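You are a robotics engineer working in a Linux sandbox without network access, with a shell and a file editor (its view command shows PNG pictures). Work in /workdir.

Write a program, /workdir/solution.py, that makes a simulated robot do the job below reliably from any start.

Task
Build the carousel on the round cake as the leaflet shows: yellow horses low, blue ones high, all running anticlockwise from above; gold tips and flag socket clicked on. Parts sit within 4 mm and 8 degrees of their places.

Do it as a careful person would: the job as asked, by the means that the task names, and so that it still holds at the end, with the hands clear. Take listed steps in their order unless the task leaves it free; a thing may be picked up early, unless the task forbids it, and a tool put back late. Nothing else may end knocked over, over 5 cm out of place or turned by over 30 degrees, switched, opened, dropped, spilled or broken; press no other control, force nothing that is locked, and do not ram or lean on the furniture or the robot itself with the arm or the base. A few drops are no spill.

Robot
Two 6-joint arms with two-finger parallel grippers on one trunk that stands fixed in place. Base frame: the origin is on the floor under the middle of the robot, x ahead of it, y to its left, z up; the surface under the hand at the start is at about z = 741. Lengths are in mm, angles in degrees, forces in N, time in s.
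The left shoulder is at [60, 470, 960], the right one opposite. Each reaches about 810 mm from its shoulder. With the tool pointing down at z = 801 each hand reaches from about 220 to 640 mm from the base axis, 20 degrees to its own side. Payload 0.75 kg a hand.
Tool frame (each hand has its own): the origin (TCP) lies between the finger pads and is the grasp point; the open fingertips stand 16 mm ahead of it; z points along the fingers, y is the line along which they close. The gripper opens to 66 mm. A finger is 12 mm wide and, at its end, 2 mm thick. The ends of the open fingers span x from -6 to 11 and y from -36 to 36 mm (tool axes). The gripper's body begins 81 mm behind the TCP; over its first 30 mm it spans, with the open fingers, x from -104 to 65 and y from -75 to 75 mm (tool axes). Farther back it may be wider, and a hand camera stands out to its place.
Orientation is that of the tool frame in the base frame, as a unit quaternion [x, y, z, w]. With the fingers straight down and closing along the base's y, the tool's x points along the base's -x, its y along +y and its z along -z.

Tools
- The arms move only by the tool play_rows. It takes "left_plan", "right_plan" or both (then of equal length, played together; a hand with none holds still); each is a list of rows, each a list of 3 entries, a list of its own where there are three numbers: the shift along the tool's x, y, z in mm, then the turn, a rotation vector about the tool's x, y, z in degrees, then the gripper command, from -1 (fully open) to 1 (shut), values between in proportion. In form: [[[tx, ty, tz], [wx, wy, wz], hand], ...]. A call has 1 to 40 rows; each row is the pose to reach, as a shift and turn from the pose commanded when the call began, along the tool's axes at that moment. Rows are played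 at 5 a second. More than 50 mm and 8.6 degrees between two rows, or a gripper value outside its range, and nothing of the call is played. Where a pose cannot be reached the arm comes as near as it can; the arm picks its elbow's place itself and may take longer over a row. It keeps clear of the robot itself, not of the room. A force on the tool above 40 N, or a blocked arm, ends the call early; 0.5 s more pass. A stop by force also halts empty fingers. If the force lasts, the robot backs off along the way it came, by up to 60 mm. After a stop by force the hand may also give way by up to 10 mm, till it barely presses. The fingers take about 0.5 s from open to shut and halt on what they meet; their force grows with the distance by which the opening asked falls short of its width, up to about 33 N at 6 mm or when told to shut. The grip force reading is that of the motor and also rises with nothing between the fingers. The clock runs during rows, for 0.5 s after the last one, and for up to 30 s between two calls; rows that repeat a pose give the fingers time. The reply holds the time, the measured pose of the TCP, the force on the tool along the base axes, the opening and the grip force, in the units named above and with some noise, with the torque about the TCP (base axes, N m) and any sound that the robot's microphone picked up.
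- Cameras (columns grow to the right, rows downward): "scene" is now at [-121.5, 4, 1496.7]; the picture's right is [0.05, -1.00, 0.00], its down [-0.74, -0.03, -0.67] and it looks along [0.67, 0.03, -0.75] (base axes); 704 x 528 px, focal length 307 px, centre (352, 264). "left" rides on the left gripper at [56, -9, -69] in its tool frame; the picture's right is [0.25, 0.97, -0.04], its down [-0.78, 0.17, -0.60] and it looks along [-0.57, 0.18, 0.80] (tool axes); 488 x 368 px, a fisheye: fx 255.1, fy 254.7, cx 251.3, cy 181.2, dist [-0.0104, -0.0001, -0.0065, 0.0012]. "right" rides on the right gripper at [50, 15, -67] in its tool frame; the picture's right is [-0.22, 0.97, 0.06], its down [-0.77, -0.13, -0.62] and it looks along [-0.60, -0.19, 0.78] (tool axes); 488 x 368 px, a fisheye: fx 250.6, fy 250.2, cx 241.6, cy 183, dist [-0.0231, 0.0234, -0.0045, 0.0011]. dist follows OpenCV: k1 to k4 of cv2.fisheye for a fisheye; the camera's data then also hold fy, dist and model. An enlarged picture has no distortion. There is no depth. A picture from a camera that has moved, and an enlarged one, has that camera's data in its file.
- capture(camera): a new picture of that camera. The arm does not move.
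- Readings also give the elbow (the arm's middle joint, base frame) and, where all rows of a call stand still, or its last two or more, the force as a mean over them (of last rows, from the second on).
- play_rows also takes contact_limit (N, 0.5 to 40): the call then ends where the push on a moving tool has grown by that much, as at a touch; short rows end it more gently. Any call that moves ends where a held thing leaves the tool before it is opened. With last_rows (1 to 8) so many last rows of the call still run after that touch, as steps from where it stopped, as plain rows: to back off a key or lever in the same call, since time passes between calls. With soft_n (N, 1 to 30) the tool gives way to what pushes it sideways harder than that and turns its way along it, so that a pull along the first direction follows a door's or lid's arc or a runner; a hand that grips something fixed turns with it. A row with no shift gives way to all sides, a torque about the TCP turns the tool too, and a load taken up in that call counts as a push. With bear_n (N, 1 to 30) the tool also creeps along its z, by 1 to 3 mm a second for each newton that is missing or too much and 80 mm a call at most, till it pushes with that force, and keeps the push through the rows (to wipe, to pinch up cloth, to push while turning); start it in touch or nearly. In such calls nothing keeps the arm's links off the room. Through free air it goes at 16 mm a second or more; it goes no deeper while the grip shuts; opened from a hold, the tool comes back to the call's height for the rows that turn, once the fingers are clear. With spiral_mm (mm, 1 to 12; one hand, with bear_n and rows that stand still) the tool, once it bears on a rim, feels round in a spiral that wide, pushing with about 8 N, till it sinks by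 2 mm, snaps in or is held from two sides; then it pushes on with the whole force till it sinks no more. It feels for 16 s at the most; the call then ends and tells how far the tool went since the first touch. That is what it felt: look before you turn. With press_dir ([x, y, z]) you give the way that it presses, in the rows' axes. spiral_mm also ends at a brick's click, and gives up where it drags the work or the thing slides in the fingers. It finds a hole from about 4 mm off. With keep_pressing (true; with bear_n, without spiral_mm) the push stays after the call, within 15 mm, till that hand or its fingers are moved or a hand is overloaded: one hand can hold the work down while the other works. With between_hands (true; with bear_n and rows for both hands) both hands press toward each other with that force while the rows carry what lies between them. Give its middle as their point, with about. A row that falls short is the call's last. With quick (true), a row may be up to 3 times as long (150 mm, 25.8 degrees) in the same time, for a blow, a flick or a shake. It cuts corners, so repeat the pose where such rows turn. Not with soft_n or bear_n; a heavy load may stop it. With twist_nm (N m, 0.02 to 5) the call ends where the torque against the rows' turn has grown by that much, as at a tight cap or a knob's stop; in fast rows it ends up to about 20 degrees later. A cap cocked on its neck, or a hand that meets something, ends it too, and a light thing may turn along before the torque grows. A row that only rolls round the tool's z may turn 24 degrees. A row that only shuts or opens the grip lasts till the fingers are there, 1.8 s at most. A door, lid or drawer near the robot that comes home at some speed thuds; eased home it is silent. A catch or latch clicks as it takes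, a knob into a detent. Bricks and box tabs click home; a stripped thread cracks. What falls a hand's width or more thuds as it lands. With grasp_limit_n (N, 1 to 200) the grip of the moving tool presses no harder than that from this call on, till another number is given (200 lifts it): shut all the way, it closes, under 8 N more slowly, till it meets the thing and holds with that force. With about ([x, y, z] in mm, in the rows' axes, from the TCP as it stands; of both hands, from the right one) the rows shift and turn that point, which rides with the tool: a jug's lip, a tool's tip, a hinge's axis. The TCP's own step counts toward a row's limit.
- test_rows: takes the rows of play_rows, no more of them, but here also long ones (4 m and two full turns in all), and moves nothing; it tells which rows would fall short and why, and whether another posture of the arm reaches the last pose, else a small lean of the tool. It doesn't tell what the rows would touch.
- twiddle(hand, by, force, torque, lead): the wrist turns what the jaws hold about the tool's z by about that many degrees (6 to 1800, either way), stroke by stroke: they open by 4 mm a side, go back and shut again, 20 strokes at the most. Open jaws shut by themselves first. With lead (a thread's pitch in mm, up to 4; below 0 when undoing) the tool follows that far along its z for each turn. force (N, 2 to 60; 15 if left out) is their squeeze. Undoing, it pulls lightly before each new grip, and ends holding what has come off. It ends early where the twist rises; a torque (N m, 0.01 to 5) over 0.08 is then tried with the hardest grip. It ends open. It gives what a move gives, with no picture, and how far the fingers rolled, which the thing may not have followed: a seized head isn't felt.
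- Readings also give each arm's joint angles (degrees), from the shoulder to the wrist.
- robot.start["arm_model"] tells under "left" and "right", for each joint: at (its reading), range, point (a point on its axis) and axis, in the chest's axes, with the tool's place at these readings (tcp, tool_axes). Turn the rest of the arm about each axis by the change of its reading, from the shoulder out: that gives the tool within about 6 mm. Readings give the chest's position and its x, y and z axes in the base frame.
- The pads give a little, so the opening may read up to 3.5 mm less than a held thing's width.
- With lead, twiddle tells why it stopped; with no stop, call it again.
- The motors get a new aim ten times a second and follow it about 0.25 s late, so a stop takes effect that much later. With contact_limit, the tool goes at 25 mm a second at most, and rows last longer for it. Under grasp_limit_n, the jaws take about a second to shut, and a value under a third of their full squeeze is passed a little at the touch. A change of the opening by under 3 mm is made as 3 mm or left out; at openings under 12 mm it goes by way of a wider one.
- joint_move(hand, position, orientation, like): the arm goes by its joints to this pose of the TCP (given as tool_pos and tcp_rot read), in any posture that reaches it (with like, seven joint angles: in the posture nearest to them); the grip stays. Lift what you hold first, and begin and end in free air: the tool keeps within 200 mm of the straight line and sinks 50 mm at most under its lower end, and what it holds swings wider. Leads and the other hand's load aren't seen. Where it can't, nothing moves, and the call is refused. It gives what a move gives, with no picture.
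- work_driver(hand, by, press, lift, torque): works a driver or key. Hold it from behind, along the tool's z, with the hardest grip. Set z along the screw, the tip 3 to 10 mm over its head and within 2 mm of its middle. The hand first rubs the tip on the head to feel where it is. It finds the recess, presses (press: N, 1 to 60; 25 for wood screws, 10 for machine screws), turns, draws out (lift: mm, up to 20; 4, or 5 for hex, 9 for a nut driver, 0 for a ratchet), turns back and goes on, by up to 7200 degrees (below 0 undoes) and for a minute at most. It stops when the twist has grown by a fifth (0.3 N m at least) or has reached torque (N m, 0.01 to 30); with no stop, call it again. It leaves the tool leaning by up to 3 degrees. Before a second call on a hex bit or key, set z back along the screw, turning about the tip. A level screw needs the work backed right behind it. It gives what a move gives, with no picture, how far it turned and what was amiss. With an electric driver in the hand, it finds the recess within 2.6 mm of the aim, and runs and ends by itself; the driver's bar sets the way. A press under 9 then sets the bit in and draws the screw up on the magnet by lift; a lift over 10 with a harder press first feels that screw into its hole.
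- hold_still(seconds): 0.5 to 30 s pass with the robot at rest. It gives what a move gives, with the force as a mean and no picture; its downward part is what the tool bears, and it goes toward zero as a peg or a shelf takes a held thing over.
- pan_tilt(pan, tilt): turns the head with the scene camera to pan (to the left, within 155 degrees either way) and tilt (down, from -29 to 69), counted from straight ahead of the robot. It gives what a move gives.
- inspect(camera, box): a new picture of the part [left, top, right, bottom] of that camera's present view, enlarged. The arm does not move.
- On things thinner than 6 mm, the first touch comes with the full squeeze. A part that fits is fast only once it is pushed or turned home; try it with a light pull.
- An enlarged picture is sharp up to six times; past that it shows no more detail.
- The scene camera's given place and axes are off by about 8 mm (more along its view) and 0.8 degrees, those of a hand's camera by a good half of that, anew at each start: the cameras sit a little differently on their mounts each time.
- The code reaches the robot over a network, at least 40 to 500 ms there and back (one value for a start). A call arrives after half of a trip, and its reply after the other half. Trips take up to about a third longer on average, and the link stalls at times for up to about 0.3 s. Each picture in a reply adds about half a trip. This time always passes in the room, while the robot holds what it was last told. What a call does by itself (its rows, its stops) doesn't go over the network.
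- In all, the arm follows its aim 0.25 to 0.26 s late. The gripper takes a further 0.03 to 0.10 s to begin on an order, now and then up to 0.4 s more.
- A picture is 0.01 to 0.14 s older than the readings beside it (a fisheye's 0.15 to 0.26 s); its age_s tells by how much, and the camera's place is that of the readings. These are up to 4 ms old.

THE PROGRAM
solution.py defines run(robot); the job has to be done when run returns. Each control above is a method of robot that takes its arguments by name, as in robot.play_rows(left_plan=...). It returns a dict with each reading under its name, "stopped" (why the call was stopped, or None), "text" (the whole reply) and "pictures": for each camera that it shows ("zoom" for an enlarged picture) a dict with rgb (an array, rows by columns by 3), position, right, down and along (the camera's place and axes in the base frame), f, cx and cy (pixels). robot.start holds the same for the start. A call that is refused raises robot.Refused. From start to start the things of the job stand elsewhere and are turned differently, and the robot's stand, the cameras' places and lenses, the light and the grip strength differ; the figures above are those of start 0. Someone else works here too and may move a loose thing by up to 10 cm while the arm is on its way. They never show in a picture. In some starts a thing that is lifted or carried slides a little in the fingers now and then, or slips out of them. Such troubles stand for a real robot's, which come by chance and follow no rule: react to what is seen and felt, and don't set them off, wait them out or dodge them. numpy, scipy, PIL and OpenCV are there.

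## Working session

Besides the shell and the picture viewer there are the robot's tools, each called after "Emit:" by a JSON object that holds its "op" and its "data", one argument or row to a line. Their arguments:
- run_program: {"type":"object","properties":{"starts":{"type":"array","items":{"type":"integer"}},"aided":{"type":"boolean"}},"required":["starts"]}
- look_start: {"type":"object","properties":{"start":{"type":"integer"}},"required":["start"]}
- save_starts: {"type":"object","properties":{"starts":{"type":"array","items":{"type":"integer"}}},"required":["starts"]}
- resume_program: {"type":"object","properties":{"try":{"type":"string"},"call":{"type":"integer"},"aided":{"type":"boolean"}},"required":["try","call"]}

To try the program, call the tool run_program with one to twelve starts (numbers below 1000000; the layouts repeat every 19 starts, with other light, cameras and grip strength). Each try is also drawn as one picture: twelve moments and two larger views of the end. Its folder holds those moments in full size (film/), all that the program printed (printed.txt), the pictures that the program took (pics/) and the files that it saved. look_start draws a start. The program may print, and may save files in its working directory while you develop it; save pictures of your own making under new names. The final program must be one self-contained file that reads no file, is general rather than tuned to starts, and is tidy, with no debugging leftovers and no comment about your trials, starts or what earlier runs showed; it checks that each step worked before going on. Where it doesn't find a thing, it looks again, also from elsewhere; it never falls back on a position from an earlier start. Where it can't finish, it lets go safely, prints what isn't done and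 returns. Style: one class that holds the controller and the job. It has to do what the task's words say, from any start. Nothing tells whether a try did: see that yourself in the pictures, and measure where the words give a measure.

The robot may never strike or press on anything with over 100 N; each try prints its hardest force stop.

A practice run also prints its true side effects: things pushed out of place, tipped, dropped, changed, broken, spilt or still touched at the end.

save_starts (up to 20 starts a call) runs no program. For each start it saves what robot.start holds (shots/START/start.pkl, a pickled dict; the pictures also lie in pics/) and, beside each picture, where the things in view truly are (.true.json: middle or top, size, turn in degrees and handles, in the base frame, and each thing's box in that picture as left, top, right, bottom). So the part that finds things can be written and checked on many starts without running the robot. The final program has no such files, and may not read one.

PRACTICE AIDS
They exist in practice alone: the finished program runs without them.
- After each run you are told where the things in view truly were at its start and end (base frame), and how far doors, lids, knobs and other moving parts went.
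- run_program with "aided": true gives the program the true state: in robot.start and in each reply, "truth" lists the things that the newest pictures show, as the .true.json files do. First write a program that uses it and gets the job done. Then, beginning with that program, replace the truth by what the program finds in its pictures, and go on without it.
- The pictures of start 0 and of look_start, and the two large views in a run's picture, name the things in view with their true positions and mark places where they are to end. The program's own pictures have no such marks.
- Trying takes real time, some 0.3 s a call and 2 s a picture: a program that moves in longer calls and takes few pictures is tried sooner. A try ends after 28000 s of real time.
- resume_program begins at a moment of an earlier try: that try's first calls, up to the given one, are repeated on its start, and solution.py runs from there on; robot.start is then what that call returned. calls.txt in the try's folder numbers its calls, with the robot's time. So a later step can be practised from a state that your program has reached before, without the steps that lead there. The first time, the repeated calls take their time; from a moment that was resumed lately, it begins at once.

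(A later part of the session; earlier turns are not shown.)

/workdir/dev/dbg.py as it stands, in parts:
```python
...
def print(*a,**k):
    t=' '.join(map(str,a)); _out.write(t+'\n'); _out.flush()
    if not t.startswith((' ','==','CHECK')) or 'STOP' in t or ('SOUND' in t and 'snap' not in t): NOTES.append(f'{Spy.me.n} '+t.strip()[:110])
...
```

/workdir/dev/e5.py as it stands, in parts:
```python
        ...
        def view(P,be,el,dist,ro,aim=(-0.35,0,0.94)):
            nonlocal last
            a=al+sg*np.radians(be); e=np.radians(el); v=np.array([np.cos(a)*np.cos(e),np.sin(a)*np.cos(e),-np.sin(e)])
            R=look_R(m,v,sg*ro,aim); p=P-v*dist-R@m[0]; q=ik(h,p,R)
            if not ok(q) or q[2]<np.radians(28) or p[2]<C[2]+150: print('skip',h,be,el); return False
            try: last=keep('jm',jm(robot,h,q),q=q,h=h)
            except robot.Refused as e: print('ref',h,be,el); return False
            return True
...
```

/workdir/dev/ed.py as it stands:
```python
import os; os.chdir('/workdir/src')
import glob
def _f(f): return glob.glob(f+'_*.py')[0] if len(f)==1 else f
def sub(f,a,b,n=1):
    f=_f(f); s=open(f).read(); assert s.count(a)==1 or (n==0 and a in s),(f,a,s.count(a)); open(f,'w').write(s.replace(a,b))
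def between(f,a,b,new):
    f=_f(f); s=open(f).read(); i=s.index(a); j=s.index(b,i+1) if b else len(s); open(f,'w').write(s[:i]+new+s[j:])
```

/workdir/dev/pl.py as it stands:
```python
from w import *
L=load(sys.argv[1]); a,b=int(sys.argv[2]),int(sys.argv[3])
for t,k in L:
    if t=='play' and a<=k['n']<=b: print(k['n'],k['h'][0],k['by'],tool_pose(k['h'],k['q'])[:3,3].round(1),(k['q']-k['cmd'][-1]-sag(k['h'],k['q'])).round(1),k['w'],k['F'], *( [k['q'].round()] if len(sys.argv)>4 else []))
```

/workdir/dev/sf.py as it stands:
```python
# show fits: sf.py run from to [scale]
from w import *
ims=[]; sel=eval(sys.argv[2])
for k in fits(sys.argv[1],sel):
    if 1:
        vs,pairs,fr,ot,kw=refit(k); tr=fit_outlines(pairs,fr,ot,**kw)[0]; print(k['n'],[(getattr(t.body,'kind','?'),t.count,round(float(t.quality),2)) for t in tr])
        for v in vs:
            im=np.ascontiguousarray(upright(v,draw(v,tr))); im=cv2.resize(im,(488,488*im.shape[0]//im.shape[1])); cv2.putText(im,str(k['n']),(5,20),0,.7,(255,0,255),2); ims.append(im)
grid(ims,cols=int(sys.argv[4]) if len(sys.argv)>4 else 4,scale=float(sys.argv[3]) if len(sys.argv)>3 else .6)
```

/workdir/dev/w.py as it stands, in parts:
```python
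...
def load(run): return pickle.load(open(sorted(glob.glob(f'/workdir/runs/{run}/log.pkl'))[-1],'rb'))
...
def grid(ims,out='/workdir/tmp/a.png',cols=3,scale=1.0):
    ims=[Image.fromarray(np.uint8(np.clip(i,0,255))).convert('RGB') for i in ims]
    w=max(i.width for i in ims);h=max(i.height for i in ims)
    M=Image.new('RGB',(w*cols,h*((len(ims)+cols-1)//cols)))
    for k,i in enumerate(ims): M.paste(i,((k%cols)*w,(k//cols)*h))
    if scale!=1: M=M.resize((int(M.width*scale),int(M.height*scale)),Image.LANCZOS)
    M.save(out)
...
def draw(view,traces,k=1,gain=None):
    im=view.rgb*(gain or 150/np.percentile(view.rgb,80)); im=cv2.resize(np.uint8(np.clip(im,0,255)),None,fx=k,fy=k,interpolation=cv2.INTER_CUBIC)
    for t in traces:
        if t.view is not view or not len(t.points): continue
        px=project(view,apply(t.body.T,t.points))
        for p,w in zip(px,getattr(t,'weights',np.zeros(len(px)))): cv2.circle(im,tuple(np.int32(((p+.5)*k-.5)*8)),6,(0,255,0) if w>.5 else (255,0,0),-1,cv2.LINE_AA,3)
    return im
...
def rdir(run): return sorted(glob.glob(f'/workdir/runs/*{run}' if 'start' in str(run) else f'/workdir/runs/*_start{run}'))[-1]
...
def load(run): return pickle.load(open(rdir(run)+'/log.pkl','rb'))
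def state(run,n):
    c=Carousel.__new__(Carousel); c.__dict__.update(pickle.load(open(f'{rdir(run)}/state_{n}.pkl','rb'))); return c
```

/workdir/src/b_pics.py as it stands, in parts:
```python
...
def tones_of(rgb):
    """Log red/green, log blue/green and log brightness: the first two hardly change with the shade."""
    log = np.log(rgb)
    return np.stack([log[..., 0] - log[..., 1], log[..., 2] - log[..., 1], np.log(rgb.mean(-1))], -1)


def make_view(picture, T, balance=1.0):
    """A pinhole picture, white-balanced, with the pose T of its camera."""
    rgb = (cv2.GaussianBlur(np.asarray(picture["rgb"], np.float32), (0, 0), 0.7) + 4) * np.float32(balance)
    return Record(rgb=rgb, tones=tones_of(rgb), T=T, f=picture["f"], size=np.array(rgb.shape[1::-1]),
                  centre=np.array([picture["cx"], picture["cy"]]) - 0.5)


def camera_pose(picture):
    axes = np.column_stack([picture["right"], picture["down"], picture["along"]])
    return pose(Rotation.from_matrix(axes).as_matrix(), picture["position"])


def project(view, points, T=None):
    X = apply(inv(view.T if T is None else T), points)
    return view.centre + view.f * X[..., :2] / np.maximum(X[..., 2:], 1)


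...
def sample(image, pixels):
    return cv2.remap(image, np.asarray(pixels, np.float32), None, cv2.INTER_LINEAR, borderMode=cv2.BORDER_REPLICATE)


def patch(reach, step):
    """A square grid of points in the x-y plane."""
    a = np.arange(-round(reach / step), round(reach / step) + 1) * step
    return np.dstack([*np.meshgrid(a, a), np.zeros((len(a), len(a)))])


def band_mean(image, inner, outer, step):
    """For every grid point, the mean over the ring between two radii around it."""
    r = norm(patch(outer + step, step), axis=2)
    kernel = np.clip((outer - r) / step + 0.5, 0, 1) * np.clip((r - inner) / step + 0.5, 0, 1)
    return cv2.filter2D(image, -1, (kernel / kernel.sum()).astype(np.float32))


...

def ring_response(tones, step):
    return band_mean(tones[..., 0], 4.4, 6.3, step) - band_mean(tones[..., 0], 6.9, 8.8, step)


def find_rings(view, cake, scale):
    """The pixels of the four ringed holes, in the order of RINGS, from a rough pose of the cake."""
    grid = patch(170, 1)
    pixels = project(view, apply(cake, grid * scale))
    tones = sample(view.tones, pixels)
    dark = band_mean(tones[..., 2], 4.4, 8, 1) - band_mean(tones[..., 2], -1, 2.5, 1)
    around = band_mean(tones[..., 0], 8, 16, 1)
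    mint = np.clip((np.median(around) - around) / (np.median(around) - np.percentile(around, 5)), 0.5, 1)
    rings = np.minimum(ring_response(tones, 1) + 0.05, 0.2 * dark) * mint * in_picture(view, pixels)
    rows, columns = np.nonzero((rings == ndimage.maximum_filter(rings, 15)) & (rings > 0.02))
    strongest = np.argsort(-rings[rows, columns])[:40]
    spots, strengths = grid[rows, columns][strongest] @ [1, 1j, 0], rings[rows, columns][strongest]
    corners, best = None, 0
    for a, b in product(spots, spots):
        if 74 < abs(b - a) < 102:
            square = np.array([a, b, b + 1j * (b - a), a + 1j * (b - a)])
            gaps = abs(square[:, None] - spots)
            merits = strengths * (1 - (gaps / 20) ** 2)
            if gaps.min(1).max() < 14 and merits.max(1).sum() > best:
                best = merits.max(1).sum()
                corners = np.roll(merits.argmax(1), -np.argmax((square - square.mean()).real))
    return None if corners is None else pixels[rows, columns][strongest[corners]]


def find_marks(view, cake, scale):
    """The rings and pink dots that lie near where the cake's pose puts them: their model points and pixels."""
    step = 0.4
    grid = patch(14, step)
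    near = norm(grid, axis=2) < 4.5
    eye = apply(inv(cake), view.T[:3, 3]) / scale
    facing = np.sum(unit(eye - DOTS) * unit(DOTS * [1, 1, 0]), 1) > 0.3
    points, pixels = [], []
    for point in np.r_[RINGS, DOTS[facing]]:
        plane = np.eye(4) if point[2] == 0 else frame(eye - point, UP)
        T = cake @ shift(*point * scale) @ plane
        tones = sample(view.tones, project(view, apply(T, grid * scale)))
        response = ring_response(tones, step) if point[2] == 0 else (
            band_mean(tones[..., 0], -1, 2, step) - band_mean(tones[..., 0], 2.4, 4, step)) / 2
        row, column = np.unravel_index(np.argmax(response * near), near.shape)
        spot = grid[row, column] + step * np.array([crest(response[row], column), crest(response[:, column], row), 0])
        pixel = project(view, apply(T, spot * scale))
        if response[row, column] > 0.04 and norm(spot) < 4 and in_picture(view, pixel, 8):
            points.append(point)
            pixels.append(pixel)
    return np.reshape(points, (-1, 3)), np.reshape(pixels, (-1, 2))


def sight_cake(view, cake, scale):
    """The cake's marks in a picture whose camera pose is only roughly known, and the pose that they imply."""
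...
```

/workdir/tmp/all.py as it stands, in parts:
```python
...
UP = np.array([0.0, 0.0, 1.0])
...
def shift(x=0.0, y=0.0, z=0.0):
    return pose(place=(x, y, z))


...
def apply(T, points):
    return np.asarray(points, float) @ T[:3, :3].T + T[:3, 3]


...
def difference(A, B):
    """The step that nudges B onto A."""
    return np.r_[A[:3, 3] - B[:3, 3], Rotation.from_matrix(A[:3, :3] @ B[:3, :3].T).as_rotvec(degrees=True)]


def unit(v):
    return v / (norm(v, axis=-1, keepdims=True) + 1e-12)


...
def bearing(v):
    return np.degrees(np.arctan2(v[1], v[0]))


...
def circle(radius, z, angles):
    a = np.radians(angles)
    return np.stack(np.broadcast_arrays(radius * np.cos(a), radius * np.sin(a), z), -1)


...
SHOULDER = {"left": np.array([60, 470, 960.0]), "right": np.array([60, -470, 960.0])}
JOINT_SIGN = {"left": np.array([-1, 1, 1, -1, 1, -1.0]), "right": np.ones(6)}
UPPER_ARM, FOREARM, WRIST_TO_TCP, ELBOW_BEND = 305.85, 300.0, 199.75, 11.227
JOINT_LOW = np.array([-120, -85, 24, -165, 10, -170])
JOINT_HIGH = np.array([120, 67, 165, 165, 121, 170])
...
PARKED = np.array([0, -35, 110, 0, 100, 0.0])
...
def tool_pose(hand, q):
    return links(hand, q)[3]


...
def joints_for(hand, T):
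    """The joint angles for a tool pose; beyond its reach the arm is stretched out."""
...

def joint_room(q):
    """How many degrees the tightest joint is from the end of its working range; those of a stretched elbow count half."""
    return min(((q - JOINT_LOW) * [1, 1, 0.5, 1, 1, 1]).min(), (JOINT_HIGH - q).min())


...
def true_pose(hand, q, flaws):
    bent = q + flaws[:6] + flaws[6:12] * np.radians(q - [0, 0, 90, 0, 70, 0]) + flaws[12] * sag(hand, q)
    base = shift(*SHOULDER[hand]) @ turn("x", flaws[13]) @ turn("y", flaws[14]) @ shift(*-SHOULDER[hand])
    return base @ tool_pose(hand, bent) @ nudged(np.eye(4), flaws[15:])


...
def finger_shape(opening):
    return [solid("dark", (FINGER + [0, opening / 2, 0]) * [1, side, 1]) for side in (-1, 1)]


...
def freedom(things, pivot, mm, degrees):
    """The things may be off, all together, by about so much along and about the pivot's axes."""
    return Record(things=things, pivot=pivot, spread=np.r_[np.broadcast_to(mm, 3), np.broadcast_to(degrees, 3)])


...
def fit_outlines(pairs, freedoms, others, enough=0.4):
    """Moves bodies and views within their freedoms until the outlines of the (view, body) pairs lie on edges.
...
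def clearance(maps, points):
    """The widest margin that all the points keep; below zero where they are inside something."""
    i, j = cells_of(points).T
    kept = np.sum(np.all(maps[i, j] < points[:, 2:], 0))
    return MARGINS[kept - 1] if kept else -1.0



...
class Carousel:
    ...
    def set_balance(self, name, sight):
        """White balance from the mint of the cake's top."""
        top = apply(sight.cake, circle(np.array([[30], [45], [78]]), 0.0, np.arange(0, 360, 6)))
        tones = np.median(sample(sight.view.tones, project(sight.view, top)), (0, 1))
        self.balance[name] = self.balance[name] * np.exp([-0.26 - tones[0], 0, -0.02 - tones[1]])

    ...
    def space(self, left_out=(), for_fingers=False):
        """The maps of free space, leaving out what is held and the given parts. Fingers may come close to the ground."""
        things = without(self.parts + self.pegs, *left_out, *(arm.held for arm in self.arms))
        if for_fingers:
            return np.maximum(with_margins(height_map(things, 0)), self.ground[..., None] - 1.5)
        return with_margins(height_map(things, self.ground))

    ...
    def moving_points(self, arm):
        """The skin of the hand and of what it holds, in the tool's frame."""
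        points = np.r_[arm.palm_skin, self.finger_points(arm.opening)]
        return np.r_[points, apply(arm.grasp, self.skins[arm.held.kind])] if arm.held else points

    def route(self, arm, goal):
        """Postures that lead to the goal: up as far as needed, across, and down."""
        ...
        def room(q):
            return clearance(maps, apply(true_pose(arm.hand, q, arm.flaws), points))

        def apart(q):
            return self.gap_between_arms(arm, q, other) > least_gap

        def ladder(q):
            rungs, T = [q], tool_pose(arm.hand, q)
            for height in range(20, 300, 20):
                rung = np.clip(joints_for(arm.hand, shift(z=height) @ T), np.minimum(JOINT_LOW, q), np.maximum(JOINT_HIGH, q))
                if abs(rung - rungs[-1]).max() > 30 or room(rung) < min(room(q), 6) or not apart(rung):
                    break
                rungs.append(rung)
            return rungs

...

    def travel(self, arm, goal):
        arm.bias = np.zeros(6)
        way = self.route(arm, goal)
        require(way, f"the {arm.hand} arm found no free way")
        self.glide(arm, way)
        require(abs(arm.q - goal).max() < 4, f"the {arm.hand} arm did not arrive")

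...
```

View /workdir/tmp/a.png

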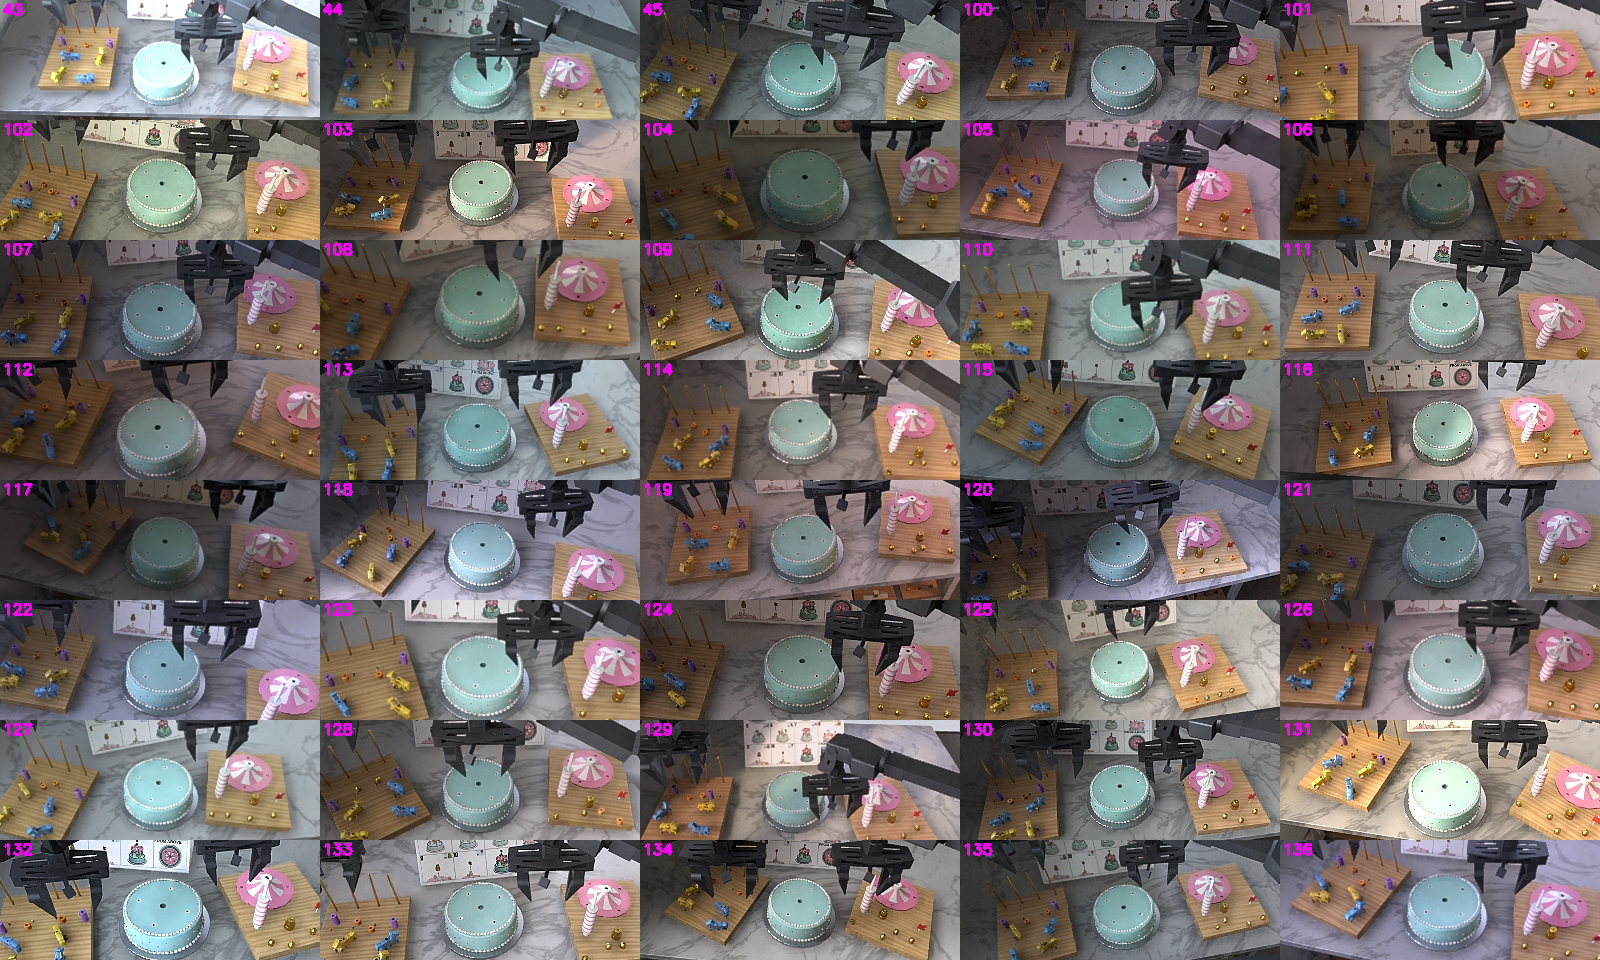

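```bash
cd /workdir/dev; python - <<'E'
from ed import *
sub('b','''def ring_response(tones, step):
    return band_mean(tones[..., 0], 4.4, 6.3, step) - band_mean(tones[..., 0], 6.9, 8.8, step)
''','''def ring_response(tones, step):
    """How much each grid point looks like a white ring on mint, or like the hole in it, which shows even in glare."""
    shade = np.clip(tones[..., 2] - band_mean(tones[..., 2], 5, 10, step), -0.25, -0.1)
    return (band_mean(tones[..., 0], 4.4, 6.3, step) - band_mean(tones[..., 0], 6.9, 8.8, step)
            + 0.4 * (band_mean(shade, 3.3, 5, step) - band_mean(shade, 1.5, 3.1, step)))
''')
sub('b','ring_response(tones, 1) + 0.05','ring_response(tones, 1) + 0.02')
between('m','        """White balance from','        self.balance[name] =','''        """White balance from the cake's mint, where that is not overexposed."""
        near_side = bearing(apply(inv(sight.cake), sight.view.T[:3, 3])) + np.linspace(-50, 50, 60)
        mint = np.r_[circle(np.array([[30], [45], [78]]), 0.0, np.arange(0, 360, 6)), [circle(97, -46, near_side)]]
        rgb = sample(sight.view.rgb, project(sight.view, apply(sight.cake, mint * self.scale)))
        brightest = rgb.max(2)
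        tones = np.median(tones_of(rgb[brightest <= max(250, np.percentile(brightest, 10))]), 0)
''')
E
cat > k2.py <<'E'
from w import *
import json,re
new=(find_rings,ring_response)
s=open('/workdir/tmp/src_028/b_pics.py').read(); exec(s[s.index('def ring_resp'):s.index('def find_marks')]); oldf=(find_rings,ring_response)
def P(f):
    j=json.load(open(f+'.json')); j['rgb']=np.array(Image.open(f+'.png').convert('RGB')); return j
def both(p,T,cake):
    global find_rings,ring_response
    o=[];px=[]
    for g in (1,1.35):
        top=np.median(sample(np.float32(p['rgb']),project(make_view(p,T),apply(cake,circle(np.array([[30],[45]]),0.,np.arange(0,360,10)))))[...,1])
        v=make_view(dict(p,rgb=np.clip(p['rgb']*(g if g<=1 else 285/top),0,255)),T)
        for find_rings,ring_response in (oldf,new):
            r=sight_cake(v,cake,1.02); o.append(len(r.points) if r else 0); px.append(r and (r.points[:4,2]==0).all() and r.pixels[:4].tolist())
    return o+[abs(np.subtract(px[0],q)).max() if px[0] and q else np.nan for q in px[1:]]
for run in sys.argv[1:]:
    d=rdir(run)+'/pics/'; fs=sorted(f[:-5] for f in glob.glob(d+'0*.json'))
    w=P([f for f in fs if 'scene' in f][2]); T=camera_pose(w); wide=make_view(w,T)
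    places = patch(330, 6) + [520, 0, 812]
    green = -band_mean(sample(wide.tones[..., 0], project(wide, places)), -6, 95, 6)
    cake=shift(*places.reshape(-1,3)[green.argmax()]); out=[]
    for f in [f for f in fs if 'zoom' in f][:26 if run!='43' else 2]:
        p=P(f); T=camera_pose(p)
        if p['f']/norm(T[:3,3]-cake[:3,3])<3: out.append(both(p,T,cake))
    out=np.array(out); print(run,out[0,:4],len(out),(out[:,:4]>0).sum(0),out[:,:4].sum(0),np.nanmedian(out[:,4:],0))
E
python k2.py 43 38 39 41 44 2>/dev/null & python k2.py 42 45 47 48 >../tmp/o 2>/dev/null; wait; cat ../tmp/o; tail -25 ../runs/028_start44/debug.txt | cut -c1-200 | uniq | head -5;  grep -v '^pole\|^leav' ../runs/028_start44/debug.txt | tail -14 | cut -c1-200; sed -n '138,150p' ../runs/028_start44/calls.txt | cut -c1-150
```

```text
43 [13. 13. 12. 12.] 2 [2 2 2 2] [26. 26. 22. 22.] [0.   0.14 0.14]
38 [14. 14. 14. 14.] 26 [20 20 17 17] [207. 207. 171. 171.] [0.   0.15 0.15]
39 [13. 13. 12. 12.] 26 [23 23 16 16] [245. 245. 166. 166.] [0.   0.06 0.06]
41 [13. 13. 12. 12.] 26 [21 21 10 10] [222. 222. 105. 105.] [0.  0.1 0.1]
44 [14. 14. 14. 14.] 26 [24 24 21 21] [268. 268. 232. 232.] [0.   0.08 0.08]
42 [13. 13. 13. 13.] 26 [19 19 18 18] [198. 198. 191. 191.] [0.  0.1 0.1]
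45 [12. 12. 12. 12.] 26 [20 20 18 18] [228. 228. 204. 204.] [0.   0.08 0.08]
47 [12. 12. 12. 12.] 26 [22 22 21 21] [232. 232. 216. 216.] [0.   0.12 0.12]
48 [14. 14. 14. 14.] 26 [22 22 19 19] [236. 236. 200. 200.] [0.   0.09 0.09]
== 114 pole left cost 2.1 tilt 66 at [622. 302. 737.] cpu 4.2
  p 117 [622.2 302.1 737.4] [-0.2 -0.1 -0.2 -0.   0.   0. ] [1.]
  p 121 [623.  302.4 737.4] [-0.7 -0.2  0.2 -0.   0.1  0. ] [0.96]
 took 125 4.8 [-0.7 -0.2  0.5  0.2  0.3 -0.2] [0.99]
  j 131 [-0.5 -4.2 16.2] [-0.9  0.2] [1. 1. 0. 0. 1. 0.] [ 0.4 -0.1  0.4  0.1 -0.2  0. ]
CHECKPOINT column 106 192.4
== 114 pole left cost 2.1 tilt 66 at [622. 302. 737.] cpu 4.2
  p 117 [622.2 302.1 737.4] [-0.2 -0.1 -0.2 -0.   0.   0. ] [1.]
  p 121 [623.  302.4 737.4] [-0.7 -0.2  0.2 -0.   0.1  0. ] [0.96]
 took 125 4.8 [-0.7 -0.2  0.5  0.2  0.3 -0.2] [0.99]
  j 131 [-0.5 -4.2 16.2] [-0.9  0.2] [1. 1. 0. 0. 1. 0.] [ 0.4 -0.1  0.4  0.1 -0.2  0. ]
  j 136 [-0.5 -0.2  2.6] [-0.6 -0.1] [1. 1. 0. 0. 1. 0.] [ 0.2 -0.   0.3  0.2 -0.4 -0. ]
  j 140 [-0.1 -0.1 -7.2] [-0.2  0.2] [1.  1.  0.  0.  0.9 0. ] [ 0.2 -0.   0.5  0.2 -0.5 -0.1]
  end 145 [-0.2 -0.2  0.9 -0.8  0.9  0. ] [1. 1.] ([536.0, -88.0, 845.0], 1, -115.0, [771.0, 919.0])
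CHECKPOINT pole 145 272.4
Giving up: the pole could not be fitted.
Not done: a pole is not fitted; a pole is not fitted; a pole is not fitted; a tall spacer is not fitted; a short spacer is not fitted; a short spacer is not fitted; a tall spacer is not fitted; a yell
 JUDGE colu r0 a-26 z92 t0 | pole r64 a2 z73 t1
DONE 2 281.4
138 264.1 s inspect
139 264.6 s inspect
140 265.2 s inspect
141 267.7 s play_rows
142 270.1 s play_rows
143 272.4 s play_rows
144 272.8 s inspect
145 273.4 s inspect
146 280.3 s play_rows
147 281.4 s joint_move
148 296.5 s inspect
```

```bash
cd /workdir/dev; cat > k4.py <<'E'
from w import *
c=state(44,145); a=c.arms[0]
print(a.q,joint_room(a.q),a.T[:3,3],a.T[:3,2],a.opening,c.cake.T[:3,3],c.arms[1].q,a.bias)
maps,points=c.space(),c.moving_points(a)
print(c.route(a,PARKED) is None, c.route(c.arms[1],PARKED) is None)
c.arms[1].q=PARKED
T=tool_pose('left',a.q)
for h in range(0,200,20):
    q0=joints_for('left',shift(z=h)@T)
    q=np.clip(q0,np.minimum(JOINT_LOW,a.q),np.maximum(JOINT_HIGH,a.q)); P=true_pose('left',q,a.flaws)
    print(h,q0,P[:3,3],clearance(maps,apply(P,points)))
E
python k4.py
```

```text
[-59.73  64.77  26.48  58.78  53.58 -70.21] 1.241039695467542 [533.26 -89.72 942.44] [ 0.89 -0.21 -0.41] 15.8 [512.61 -35.05 804.59] [  17.9    49.47   63.07   51.72   67.88 -101.4 ] [-0.91  0.41 -1.   -0.01  0.03  0.01]
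True False
0 [-59.73  64.77  26.48  58.78  53.58 -70.21] [534.17 -90.13 943.43] 9
20 [-59.73  64.99  22.22  56.36  55.75 -66.04] [533.39 -87.89 950.95] 9
40 [-59.73  68.57  11.23  52.57  60.07 -58.91] [527.43 -75.81 912.23] 3
60 [-59.73  66.72  11.23  51.75  61.2  -57.23] [526.01 -72.94 912.51] 1.5
80 [-59.73  64.9   11.23  50.98  62.34 -55.62] [525.07 -70.94 931.73] 3
100 [-59.73  63.1   11.23  50.27  63.48 -54.06] [523.84 -68.45 950.56] 3
120 [-59.73  61.34  11.23  49.61  64.61 -52.55] [522.35 -65.51 968.96] 9
140 [-59.73  59.61  11.23  49.01  65.74 -51.11] [520.61 -62.15 986.91] 13.5
160 [-59.73  57.91  11.23  48.45  66.86 -49.72] [ 518.65  -58.41 1004.36] 13.5
180 [-59.73  56.25  11.23  47.93  67.97 -48.38] [ 516.48  -54.32 1021.3 ] 13.5
```

```bash
cd /workdir/dev; python - <<'E'
from ed import *
sub('a','UPPER_ARM, FOREARM, WRIST_TO_TCP, ELBOW_BEND = 305.85, 300.0, 199.75, 11.227','UPPER_ARM, FOREARM, WRIST_TO_TCP, ELBOW_BEND, WRIST_REACH = 305.85, 300.0, 199.75, 11.227, 602.0')
sub('a','def joint_room(q):','''def within_reach(hand, T):
    """The pose T, drawn in toward the shoulder as far as the arm's length needs."""
    w = T[:3, 3] - T[:3, 2] * WRIST_TO_TCP - SHOULDER[hand]
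    excess = norm(w[:2]) - np.sqrt(max(WRIST_REACH ** 2 - w[2] ** 2, 0))
    return shift(*-max(excess, 0) * unit(w[:2])) @ T


def joint_room(q):''')
between('n','        def ladder(q):','    def travel(','''        def ladder(q, slant):
            rungs, T = [q], tool_pose(arm.hand, q)
            direction = unit(UP + slant[0] * circle(-1, 0, q[0]) + slant[1] * circle(1, 0, q[0] + 90))
            for height in range(20, 300, 20):
                rung = joints_for(arm.hand, within_reach(arm.hand, shift(*height * direction) @ T))
                rung = np.clip(rung, np.minimum(JOINT_LOW, q), np.maximum(JOINT_HIGH, q))
                if abs(rung - rungs[-1]).max() > 30 or room(rung) < min(room(q), 6) or not apart(rung):
                    break
                rungs.append(rung)
            return rungs

        for slant in [(0, 0), (1, 0), (0.5, 1), (0.5, -1), (4, 0)] if apart(goal) else []:
            up, down = ladder(arm.q, slant), ladder(goal, slant)
            choices = sorted(product(range(len(up)), range(len(down))), key=sum)
            for margin, by_way_of, (i, j) in product((13.5, 9), ([], [PARKED]), choices):
                corners = [up[i], *by_way_of, down[j]]
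                way = np.concatenate([np.linspace(a, b, int(max(abs(b - a) / [1.2, 1.2, 1.5, 4, 4, 6])) + 2)
                                      for a, b in zip(corners, corners[1:])])
                if all(room(q) >= margin for q in [*corners, *way[::6], *way]) and all(map(apart, way[::2])):
                    return up[1:i + 1] + by_way_of + down[j::-1]
        return None

''')
E
python k4.py | head -2; awk '/== 79[0-9]/{p=1} p' ../runs/028_start45/debug.txt | head -40 | cut -c1-170; python sf.py 45 "range(795,842)" .62 5
```

```text
[-59.73  64.77  26.48  58.78  53.58 -70.21] 1.241039695467542 [533.26 -89.72 942.44] [ 0.89 -0.21 -0.41] 15.8 [512.61 -35.05 804.59] [  17.9    49.47   63.07   51.72   67.88 -101.4 ] [-0.91  0.41 -1.   -0.01  0.03  0.01]
False False
== 795 tip right cost 1.6 tilt 38 at [ 346. -350.  756.] cpu 2.1
spot tip [ 349. -360.  756.] up 1.0 like 0.35 q 0.89
lose tip [ 346. -350.  756.] look_at_part
tip: the tip is not where it was seen
lose tip [ 349. -360.  756.] survey
spot tip [ 350. -353.  763.] up 0.0 like 0.23 q 0.89
== 804 tip right cost 1.6 tilt 32 at [ 352. -396.  756.] cpu 1.9
  p 806 [ 351.3 -397.4  755.8] [ 0.1  0.6  0.9  0.1  0.  -0. ] [1.]
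  p 810 [ 351.4 -397.5  755.8] [ 0.1  0.7  1.3  0.   0.1 -0. ] [0.95]
  SOUND 817 heard: thud
tip: the fingers did not close on the tip
lose tip [ 351. -398.  756.] survey
 survey 823 {'tip': 1} cpu 0.3
search tip missing 1 cpu 2.0
== 836 tip right cost 2.2 tilt 66 at [ 350. -353.  763.] cpu 1.2
spot tip [ 345. -356.  756.] up 1.0 like 0.24 q 0.88
lose tip [ 350. -353.  763.] look_at_part
tip: the tip is not where it was seen
 survey 845 {'tip': 1} cpu 0.4
search tip missing 1 cpu 2.4
== 858 tip right cost 1.6 tilt 44 at [ 364. -212.  756.] cpu 1.4
  p 860 [ 365.5 -215.6  755.8] [-0.6  1.6  0.6  0.1 -0.  -0. ] [0.72]
  p 864 [ 366.5 -216.6  755.8] [-1.   2.   0.6  0.2 -0.  -0. ] [0.98]
 took 872 13.8 [-0.7 -1.2  3.9  1.1 -0.6  1. ] [0.85]
  j 876 [ 8.1 -6.9  8.4] [0.5 2. ] [1.  0.5 0.5 0.9] [-0.7 -1.3  4.   1.   1.4  1.4]
  j 883 [1.2 0.6 2.9] [0.  1.2] [1.  0.5 1.  0.9] [-1.2 -1.5  4.9  1.1  1.1  1.5]
  j 889 [ 0.  -0.2  1.4] [0.2 1.6] [0.9 0.5 1.  1. ] [-1.4 -1.5  5.1  1.1  1.3  1.5]
  j 892 [ 0.8 -1.  -4.9] [0.2 0.3] [0.8 0.5 0.  0.9] [-1.4 -1.5  5.1  1.   0.8  1.6]
  SOUND 895 heard: snap
  press 896 True -1,-1,2@24.7 3,3,8@24.3 0,-2,6@19.7 -1,0,1@20.5
  end 900 [ 0.8  0.4  0.9 -0.2  0.7 -0. ] [0.7 0.5] []
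CHECKPOINT tip 900 1745.6
 survey 907 {'tip': 1} cpu 0.4
search tip missing 1 cpu 2.6
== 920 tip right cost 1.7 tilt 44 at [ 346. -350.  756.] cpu 7.0
  p 923 [ 344.2 -350.2  755.8] [ 0.9  0.2 -0.1 -0.1  0.1 -0. ] [0.83]
  p 927 [ 344.4 -350.7  755.8] [ 0.8  0.4  0.9 -0.1  0.1 -0.1] [0.83]
 took 935 11.4 [ 1.8 -1.3  1.4  0.7  1.1 -0.3] [0.91]
  j 940 [-6.7  1.7 14.4] [-0.2 -1.4] [1.  0.6 0.  0.  1.  0. ] [ 1.8 -1.4  1.6  0.6  0.6  0.5]
  j 948 [ 1.2 -0.2  4.8] [-1.2 -0.1] [0.  0.7 0.  0.  1.  0. ] [ 2.1 -1.4  0.9  1.6  1.1 -0.3]
798 [('tip', 85, 0.06)]
806 [('tip', 72, 1.0)]
810 [('tip', 76, 0.95)]
839 [('tip', 116, 0.06)]
```

View /workdir/tmp/a.png

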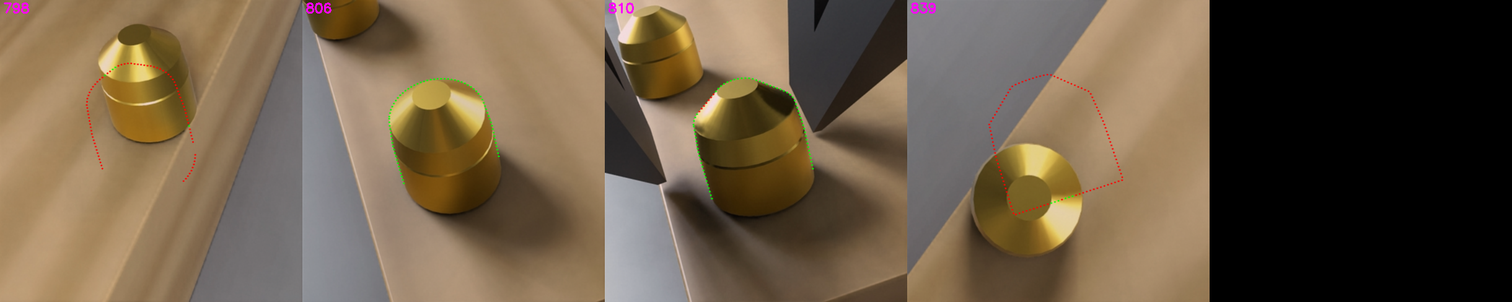

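```bash
cd /workdir/dev; cat > k5.py <<'E'
from w import *
import json
T=json.load(open('/workdir/shots/45/pics/000_scene.true.json'))['things']
for t in T:
    if any(w in t['name'] for w in('tip','cake','board','socket','column','tray')): print(t['name'],t['centre'],t['foot_top_z'],t['size'])
n=min(int(f.split('_')[-1][:-4]) for f in glob.glob(rdir(45)+'/state_*')[:]); ns=sorted(int(f.split('_')[-1][:-4]) for f in glob.glob(rdir(45)+'/state_*')); print(ns)
c=state(45,[n for n in ns if n<795][-1]); print(c.cake.T[:3,3],c.scale,c.table,[b.T[:3,3] for b in c.boards])
for p in c.parts:
    if not p.seated: print(p.kind,p.T[:3,3])
for a in c.arms: print(a.flaws,difference(a.mount,np.eye(4)))
E
python k5.py; python pl.py 45 804 818 q; grep -A3 '==.*right' ../runs/028_start45/debug.txt | head -16 | cut -c1-120; grep -h ' took' ../runs/028_start4[2578]/debug.txt | awk '{printf "%s ",$0; if(NR%3==0) print ""}' | sed 's/ took//g; s/  */ /g'
```

```text
round mint cake [454.0, 42.0, 770.0] [731.0, 809.0] [235.0, 235.0, 78.0]
striped column [425.0, -234.0, 828.0] [737.0, 919.0] [27.0, 27.0, 182.0]
[73, 116, 162, 209, 252, 290, 364, 405, 455, 492, 554, 593, 639, 676, 691, 743, 787, 900, 1109]
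[456.67  47.1  802.25] 1.0058183304911639 731.3425189141045 [array([381.73, 376.2 , 755.89]), array([ 479.69, -310.47,  755.89])]
flag [ 423.03 -388.24  736.78]
socket [ 432.61 -281.72  755.81]
tip [ 365.4  -211.99  755.85]
tip [ 346.87 -349.35  755.85]
tip [ 352.49 -395.68  755.86]
[-0.2   0.31  0.47  1.79 -0.53  1.62 -0.14 -0.06 -0.14  0.06 -0.02  0.04  0.    0.14 -0.34  0.43 -0.06  1.16 -0.15  0.02  0.04] [ 45.25 -15.82 -73.75 -32.69 -23.5   75.91]
[ 0.33 -0.52 -0.08 -1.09 -0.95 -0.44  0.46  0.03 -0.05 -0.21 -0.12  0.02  0.03 -0.03  0.12  2.43  1.32 -3.01  0.18  0.16 -0.01] [ 49.62  11.72 -65.75 -28.9  -28.62 105.54]
805 r glide [ 349.1 -392.8  816.5] [ 0.2 -0.4 -0.4 -0.   0.2  0.3] 49.8 [3.4, 1.1, 3.6] [  -6.   14.  133.   47.   49. -131.]
807 r open_to [ 348.1 -392.9  815.6] [ 0.3 -0.4 -0.2 -0.1 -0.   0. ] 24.9 [3.0, 0.3, 2.9] [  -6.   14.  133.   47.   48. -131.]
808 r step [ 348.5 -395.2  796.7] [ 0.2 -0.5  0.3 -0.5  0.5  0.8] 24.9 [-5.2, 1.6, 4.2] [  -7.   18.  133.   49.   46. -135.]
809 r step [ 349.6 -394.3  778. ] [-0.2 -0.5  0.4 -0.3  0.2  0.9] 24.9 [-5.6, 0.0, 4.8] [  -7.   22.  133.   52.   43. -139.]
811 r step [ 351.8 -393.7  777.6] [ 0.1 -1.2  0.3  0.   1.2  0.3] 24.0 [-6.7, -1.3, 18.5] [  -7.   22.  133.   54.   44. -141.]
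812 r step [ 351.8 -393.9  777.6] [-0.5 -1.4 -0.   0.4  1.3 -0.1] 24.3 [-7.3, -2.9, 20.7] [  -7.   22.  133.   54.   44. -141.]
813 r step [ 351.7 -393.8  777.6] [-0.6 -1.5 -0.   0.4  1.4  0.6] 24.3 [-5.2, -2.0, 22.0] [  -7.   22.  133.   54.   44. -141.]
814 r step [ 351.7 -393.8  777.6] [-0.7 -1.7 -0.   0.4  1.5  0.5] 24.3 [-6.9, -2.2, 23.4] [  -7.   22.  133.   54.   44. -141.]
815 r step [ 351.9 -393.6  777.5] [-0.6 -1.8 -0.   0.5  1.5  0.3] 24.3 [-6.9, -4.1, 25.4] [  -7.   22.  133.   54.   44. -141.]
816 r open_to [ 354.1 -393.3  777.5] [-0.5 -1.7 -0.3  0.7  1.4  0.2] 0.0 [-5.1, -1.1, 23.2] [  -7.   22.  133.   54.   44. -141.]
817 r open_to [ 354.  -393.   777.7] [-0.5 -1.7 -0.3  0.8  1.5  0.1] 24.9 [0.6, -0.3, 1.3] [  -7.   22.  133.   54.   44. -141.]
818 r step [ 351.7 -393.4  795.6] [-0.2  0.6 -0.2  0.2  0.1 -0.2] 24.9 [3.9, -0.8, -6.9] [  -7.   19.  133.   51.   46. -137.]
== 80 column right cost 1.5 tilt 44 at [ 430. -228.  737.] cpu 0.8
  p 83 [ 429.4 -227.1  736.7] [ 0.7 -0.3 -0.6 -0.1 -0.1 -0. ] [0.93]
  p 87 [ 429.6 -225.9  736.7] [ 0.6 -1.  -0.4 -0.1 -0.1 -0. ] [0.94]
 took 91 24.0 [-0.3 -1.4  0.3 -0.4 -0.3  0.5] [0.95]
--
== 522 yellow horse right cost 1.7 tilt 32 at [324. -52. 731.] cpu 0.7
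  p 525 [319.8 -51.6 731.3] [ 1.8 -0.2  1.5  0.1  0.1 -0. ] [0.89]
  p 529 [320.1 -52.2 731.3] [ 1.7  0.1  1.1  0.1  0.4 -0. ] [0.93]
 took 534 12.0 [-0.3 -1.3  0.6  0.1  0.4  0.3] [0.92]
--
== 694 canopy right cost 1.6 tilt 44 at [ 554. -302.  756.] cpu 1.1
  p 697 [ 555.5 -303.3  756.1] [-0.9  0.4 -0.9  0.1  0.2  0. ] [0.91]
  p 701 [ 555.5 -303.4  756.1] [-0.9  0.4 -0.7  0.1  0.2  0. ] [0.86]
 took 705 23.4 [ 1.2 -1.2  1.3 -0.3 -0.6 -0.4] [0.73]
--
== 751 tip right cost 1.6 tilt 38 at [ 375. -255.  756.] cpu 2.8
 85 25.0 [ 0.6 0. -1.4 0.6 1.8 -0.5] [0.83] 133 4.6 [ 0.3 0.1 0. -0. -0.3 -0.3] [1.] 148 4.6 [-0. 0.3 1.1 0. -2.2 0.1] [0.92] 
 222 4.2 [-0.7 0.1 0.1 -0.3 -1.6 0.3] [0.99] 266 4.6 [ 0. 0.2 0.1 0.1 -1.7 -0.2] [1.] 306 4.3 [ 0.6 0.1 0.3 0.1 -1.4 0.1] [1.] 
 346 14.9 [0.3 0. 0.6 0.2 0.6 0.2] [0.9] 348 14.9 [0.1 0.1 0.9 0.3 1.1 0.1] [0.99] 369 14.7 [ 0.1 -0. 0.4 0.3 -0. 0.1] [0.95] 
 417 15.0 [-0. -0.2 -1.6 0.1 -2.1 -0.3] [0.7] 458 15.0 [-1.2 -0.1 -1.6 0.4 0.6 0. ] [0.74] 495 14.7 [-0.2 0. -1.5 0.2 0.8 -0.2] [0.99] 
 532 11.5 [-0.6 0. 1.1 -0.1 0.1 -0.1] [0.94] 572 11.4 [-0.2 -0.1 -1.1 -0.7 1.6 -0.6] [0.98] 609 11.4 [ 0.2 0. 0. -0.1 0.1 -0.3] [1.] 
 611 11.4 [ 0.2 0. 0.1 0.1 0.1 -0.2] [1.] 632 11.8 [-0.2 0.2 -1.4 0. 0.2 0.1] [0.91] 673 11.8 [-1.2 0.1 -1.3 0. 0.1 0. ] [0.94] 
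 675 11.8 [-1.1 0.1 -1.5 0.1 0.1 -0.1] [0.98] 697 11.8 [-2.2 -0.2 0.2 -0.4 -0.4 -0.3] [0.98] 745 25.3 [-2. -0.7 1.7 -0.1 -0.7 -0.2] [0.7] 
 794 13.9 [-0.3 -0.3 1.9 0.2 0.2 -0.2] [0.93] 842 14.1 [-1. -0.2 1.5 0.4 -0. -0.7] [0.85] 883 13.8 [-2.4 -0.1 0.9 1.1 -0.7 -0.7] [0.84] 
 923 13.9 [-0.1 -0.2 1.2 0.2 0.2 -0.6] [0.99] 983 15.7 [-0.4 -0.2 -0.2 -0.3 0.4 0. ] [1.] 1025 4.0 [-0.1 0.2 0.2 1.5 -2. 2. ] [0.98] 
 91 24.0 [-0.3 -1.4 0.3 -0.4 -0.3 0.5] [0.95] 134 4.5 [-0.9 -0.1 0.4 -0.6 -4. 0.5] [1.] 180 4.8 [ 0.3 -0.1 -1. -0.3 -0.7 -0. ] [0.97] 
 231 4.2 [ 0.9 0.6 0.3 0.1 -0.4 -0.3] [1.] 270 4.8 [-0.3 0.1 -0.8 0.2 -0.3 0.2] [1.] 311 15.3 [ 0.1 0.7 1.9 -0.1 3. 0.2] [0.79] 
 382 15.3 [ 0.1 -0.1 0.9 0.2 1.1 -0.4] [1.] 432 15.3 [-0.4 -0.1 0.5 0.7 1. 0.4] [0.92] 473 15.3 [ 0.2 -0.3 -1.3 0.3 1.1 -0. ] [0.8] 
 510 12.0 [0.4 0.1 0.1 0.5 0.4 0.2] [1.] 512 12.0 [0.5 0.1 0. 0.5 0.4 0.4] [0.94] 534 12.0 [-0.3 -1.3 0.6 0.1 0.4 0.3] [0.92] 
 573 12.0 [-0.6 -0.2 -1.1 0.2 1. -0.2] [0.87] 611 12.3 [ 0.1 -0.1 -0.6 0.3 1.6 0.4] [0.92] 658 12.0 [-0.7 -0.1 0.3 -0.2 -0.4 0.1] [0.95] 
 705 23.4 [ 1.2 -1.2 1.3 -0.3 -0.6 -0.4] [0.73] 766 10.8 [ 3.1 -1.3 1.8 2.1 0.9 -1.8] [1.] 872 13.8 [-0.7 -1.2 3.9 1.1 -0.6 1. ] [0.85] 
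 935 11.4 [ 1.8 -1.3 1.4 0.7 1.1 -0.3] [0.91] 1007 11.1 [-1.3 -1.5 -1.4 1.1 -2. 0.2] [0.76] 1050 11.1 [-0.1 -2.2 -2.6 -5.9 5.3 6.5] [0.94] 
 1052 11.1 [ 0.1 -2. -2.9 -5.3 6. 6.6] [0.99] 1086 14.4 [ 0.3 0.1 0.7 -0.1 1.4 -0.1] [0.98] 86 26.5 [-3. -0.1 1. 0.9 3.2 -0.4] [0.71] 
 174 4.6 [ 0.6 0.1 0.9 0.3 0.4 -0.1] [1.] 216 4.8 [-0.3 0.2 -1.3 -0. -0.7 0.1] [0.94] 259 4.8 [-0.2 0.2 -0.9 0.3 -0.4 0.2] [0.99] 
 299 4.8 [-0.7 0.1 -0.9 0.2 0.1 0. ] [0.98] 338 15.6 [ 0.5 -0.1 -0.3 0.4 0.6 -0.2] [0.81] 377 15.6 [-0.1 -0.1 -0.8 -0.1 0.6 0.1] [0.97] 
 416 15.9 [ 0.6 -0. -0.6 -0.2 0.7 0.4] [0.99] 455 15.9 [ 0.1 -0.1 -1.5 0.1 0.7 0.1] [0.85] 497 12.2 [ 0.8 -0.1 -0.3 -0.5 0.5 -0.2] [0.95] 
 537 12.0 [ 0.2 0. -0.6 -0.6 0.8 -1.2] [0.88] 574 12.0 [ 0.5 -0. 0.6 -0.8 1. -0.2] [0.91] 616 12.2 [-0.4 0. -0.3 -0.3 -0.4 -0.1] [0.95] 
 669 26.5 [ 1.6 -0.4 0.5 -0.4 -0.4 -0. ] [0.87] 718 14.5 [-0.7 -0.1 0. 0.7 0.3 -0. ] [0.91] 765 14.7 [ 0.5 -0.3 1.7 0.6 -0.2 0.1] [0.9] 
 810 14.5 [-0.5 0.1 1.3 0.1 -0.9 0.4] [1.] 818 14.5 [-0.6 0.1 1.5 0.2 -1.1 0.4] [0.98] 871 14.5 [-2.5 -0.5 1.7 -0.1 0.7 0.1] [0.96] 
 913 16.3 [ 0.1 -0.2 0. -0. 0.7 0.1] [0.93] 956 3.9 [ 0.2 0.2 2.4 0.8 -3.1 -0.5] [0.99] 86 25.9 [ 0.7 -0. 0.1 0.1 0.7 0.2] [0.84] 
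 143 4.4 [-2.2 0.1 -0.3 0. -2.2 -0.1] [1.] 204 4.8 [ 0. -0.1 0.1 0.3 -0.2 0.1] [1.] 243 4.4 [-1.2 -0.2 -0.4 0.2 -0. 0.1] [1.] 
 290 4.4 [-0.1 -0. -0.4 -0. -0.2 0. ] [0.94] 329 15.5 [-2.7 0.1 -0.1 -0. 1.2 -0.7] [1.] 373 15.5 [ 0.3 -0.2 -0. 0.4 0.7 -0.2] [0.7] 
 417 15.5 [-0.3 -0.2 1.1 0.1 0.8 -0.3] [0.72] 457 15.5 [ 0.2 0. 0. 0. 0.5 -0.3] [0.99] 498 11.8 [ 0.9 -0. 1. -0.2 0.4 -0. ] [0.79] 
 548 11.8 [ 0.7 -0.2 -0.3 -1.1 0.9 -0.9] [0.93] 585 12.2 [-0.2 0.1 0.6 0.5 0.4 -0.2] [0.99] 587 12.2 [ 0. -0. -0.2 0.2 0. -0. ] [1.] 
 609 11.8 [-1. 0.2 -0.7 0.8 -0.5 0.3] [0.98] 647 11.8 [ 0.6 0. -1.3 0.2 0.4 0.2] [1.] 699 26.3 [-0.1 -0.9 1.1 -0.4 -0.7 0. ] [0.64] 
 748 14.4 [-1.5 -0.1 -0.2 0.1 -0.6 -0.5] [0.88] 791 14.4 [-2.7 0. 0.1 -0.5 -1.4 0.4] [0.95] 799 14.4 [-2.9 -0. 0.5 -1.3 -1.6 1.1] [0.97] 
 840 14.8 [-0.1 -0.1 0.8 0.6 -0.3 -0.6] [0.94] 887 14.8 [-0. -0.6 -0.1 0.3 1.1 0.2] [0.93] 942 16.3 [-0.2 -0.1 0.1 -0.7 0.1 -0.1] [0.91] 
 984 3.7 [ 0.5 0.3 1.3 3. -2.8 0.8] [0.88] 1116 3.7 [ 0.3 0.3 1.6 1.7 -2.7 0.1] [0.97] 1198 3.7 [ 1.3 0.8 -1. 2.4 -3.7 0.3] [0.98] 
```

```bash
cd /workdir/dev; cat > k6.py <<'E'
from w import *
import json
def P(f):
    j=json.load(open(f+'.json')); j['rgb']=np.array(Image.open(f+'.png').convert('RGB')); return j
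def finger_sets(run):
    L=[k for t,k in load(run) if t=='play']; out=[]; d=rdir(run)+'/pics/'
    for i,k in enumerate(L):
        if k['by']=='open_to' and k['n']<90 and abs(k['w']-40)<1.5 and L[i+1]['by']=='open_to':
            ks=L[i:i+3]; ps=[P(d+'%03d_zoom'%(k['n']+2)) if os.path.exists(d+'%03d_zoom.png'%(k['n']+2)) else P(d+'%03d_zoom'%(k['n']+1)) for k in ks]
            wide=P(d+'000_'+k['h']); out.append((k['h'],ps,[k['w'] for k in ks],inv(tool_pose(k['h'],k['q']))@camera_pose(ps[0])))
    return out
if __name__=='__main__':
  ims=[]
  for run in sys.argv[1:]:
    ns=sorted(int(f.split('_')[-1][:-4]) for f in glob.glob(rdir(run)+'/state_*')); c=state(run,ns[0]) if ns else None
    for h,ps,ws,given in finger_sets(run):
        mount,pairs=given,[]
        for p,w in zip(ps,ws):
            view=make_view(p,mount); pairs.append((view, Record(T=np.eye(4), pieces=finger_shape(w))))
            free = freedom([view for view, _ in pairs], mount, 4 if len(pairs) == 1 else 1, 0.15)
            traces, cov = fit_outlines(pairs, [free], []); mount=view.T
        a=c and c.arms[h=='right']
        print(run,h,given[:3,3],difference(mount,given)[:3],[round(float(t.quality),2) for t in traces],a and (difference(a.mount,given)[:3],a.flaws[15:18]))
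        if run in('45',): ims+=[draw(v,traces) for v,_ in pairs]
  grid(ims,cols=3)
E
python k6.py 45 42 44 47 48 39 41 38
```

```text
Traceback (most recent call last):
  File "/workdir/dev/k6.py", line 16, in <module>
    for h,ps,ws,given in finger_sets(run):
                         ~~~~~~~~~~~^^^^^
  File "/workdir/dev/k6.py", line 9, in finger_sets
    ks=L[i:i+3]; ps=[P(d+'%03d_zoom'%(k['n']+2)) if os.path.exists(d+'%03d_zoom.png'%(k['n']+2)) else P(d+'%03d_zoom'%(k['n']+1)) for k in ks]
                                                                                                      ~^^^^^^^^^^^^^^^^^^^^^^^^^^
  File "/workdir/dev/k6.py", line 4, in P
    j=json.load(open(f+'.json')); j['rgb']=np.array(Image.open(f+'.png').convert('RGB')); return j
                ~~~~^^^^^^^^^^^
FileNotFoundError: [Errno 2] No such file or directory: '/workdir/runs/028_start45/pics/009_zoom.json'
```

View /workdir/tmp/a.png

```text
The path /workdir/tmp/a.png does not exist. Please provide a valid path.
```

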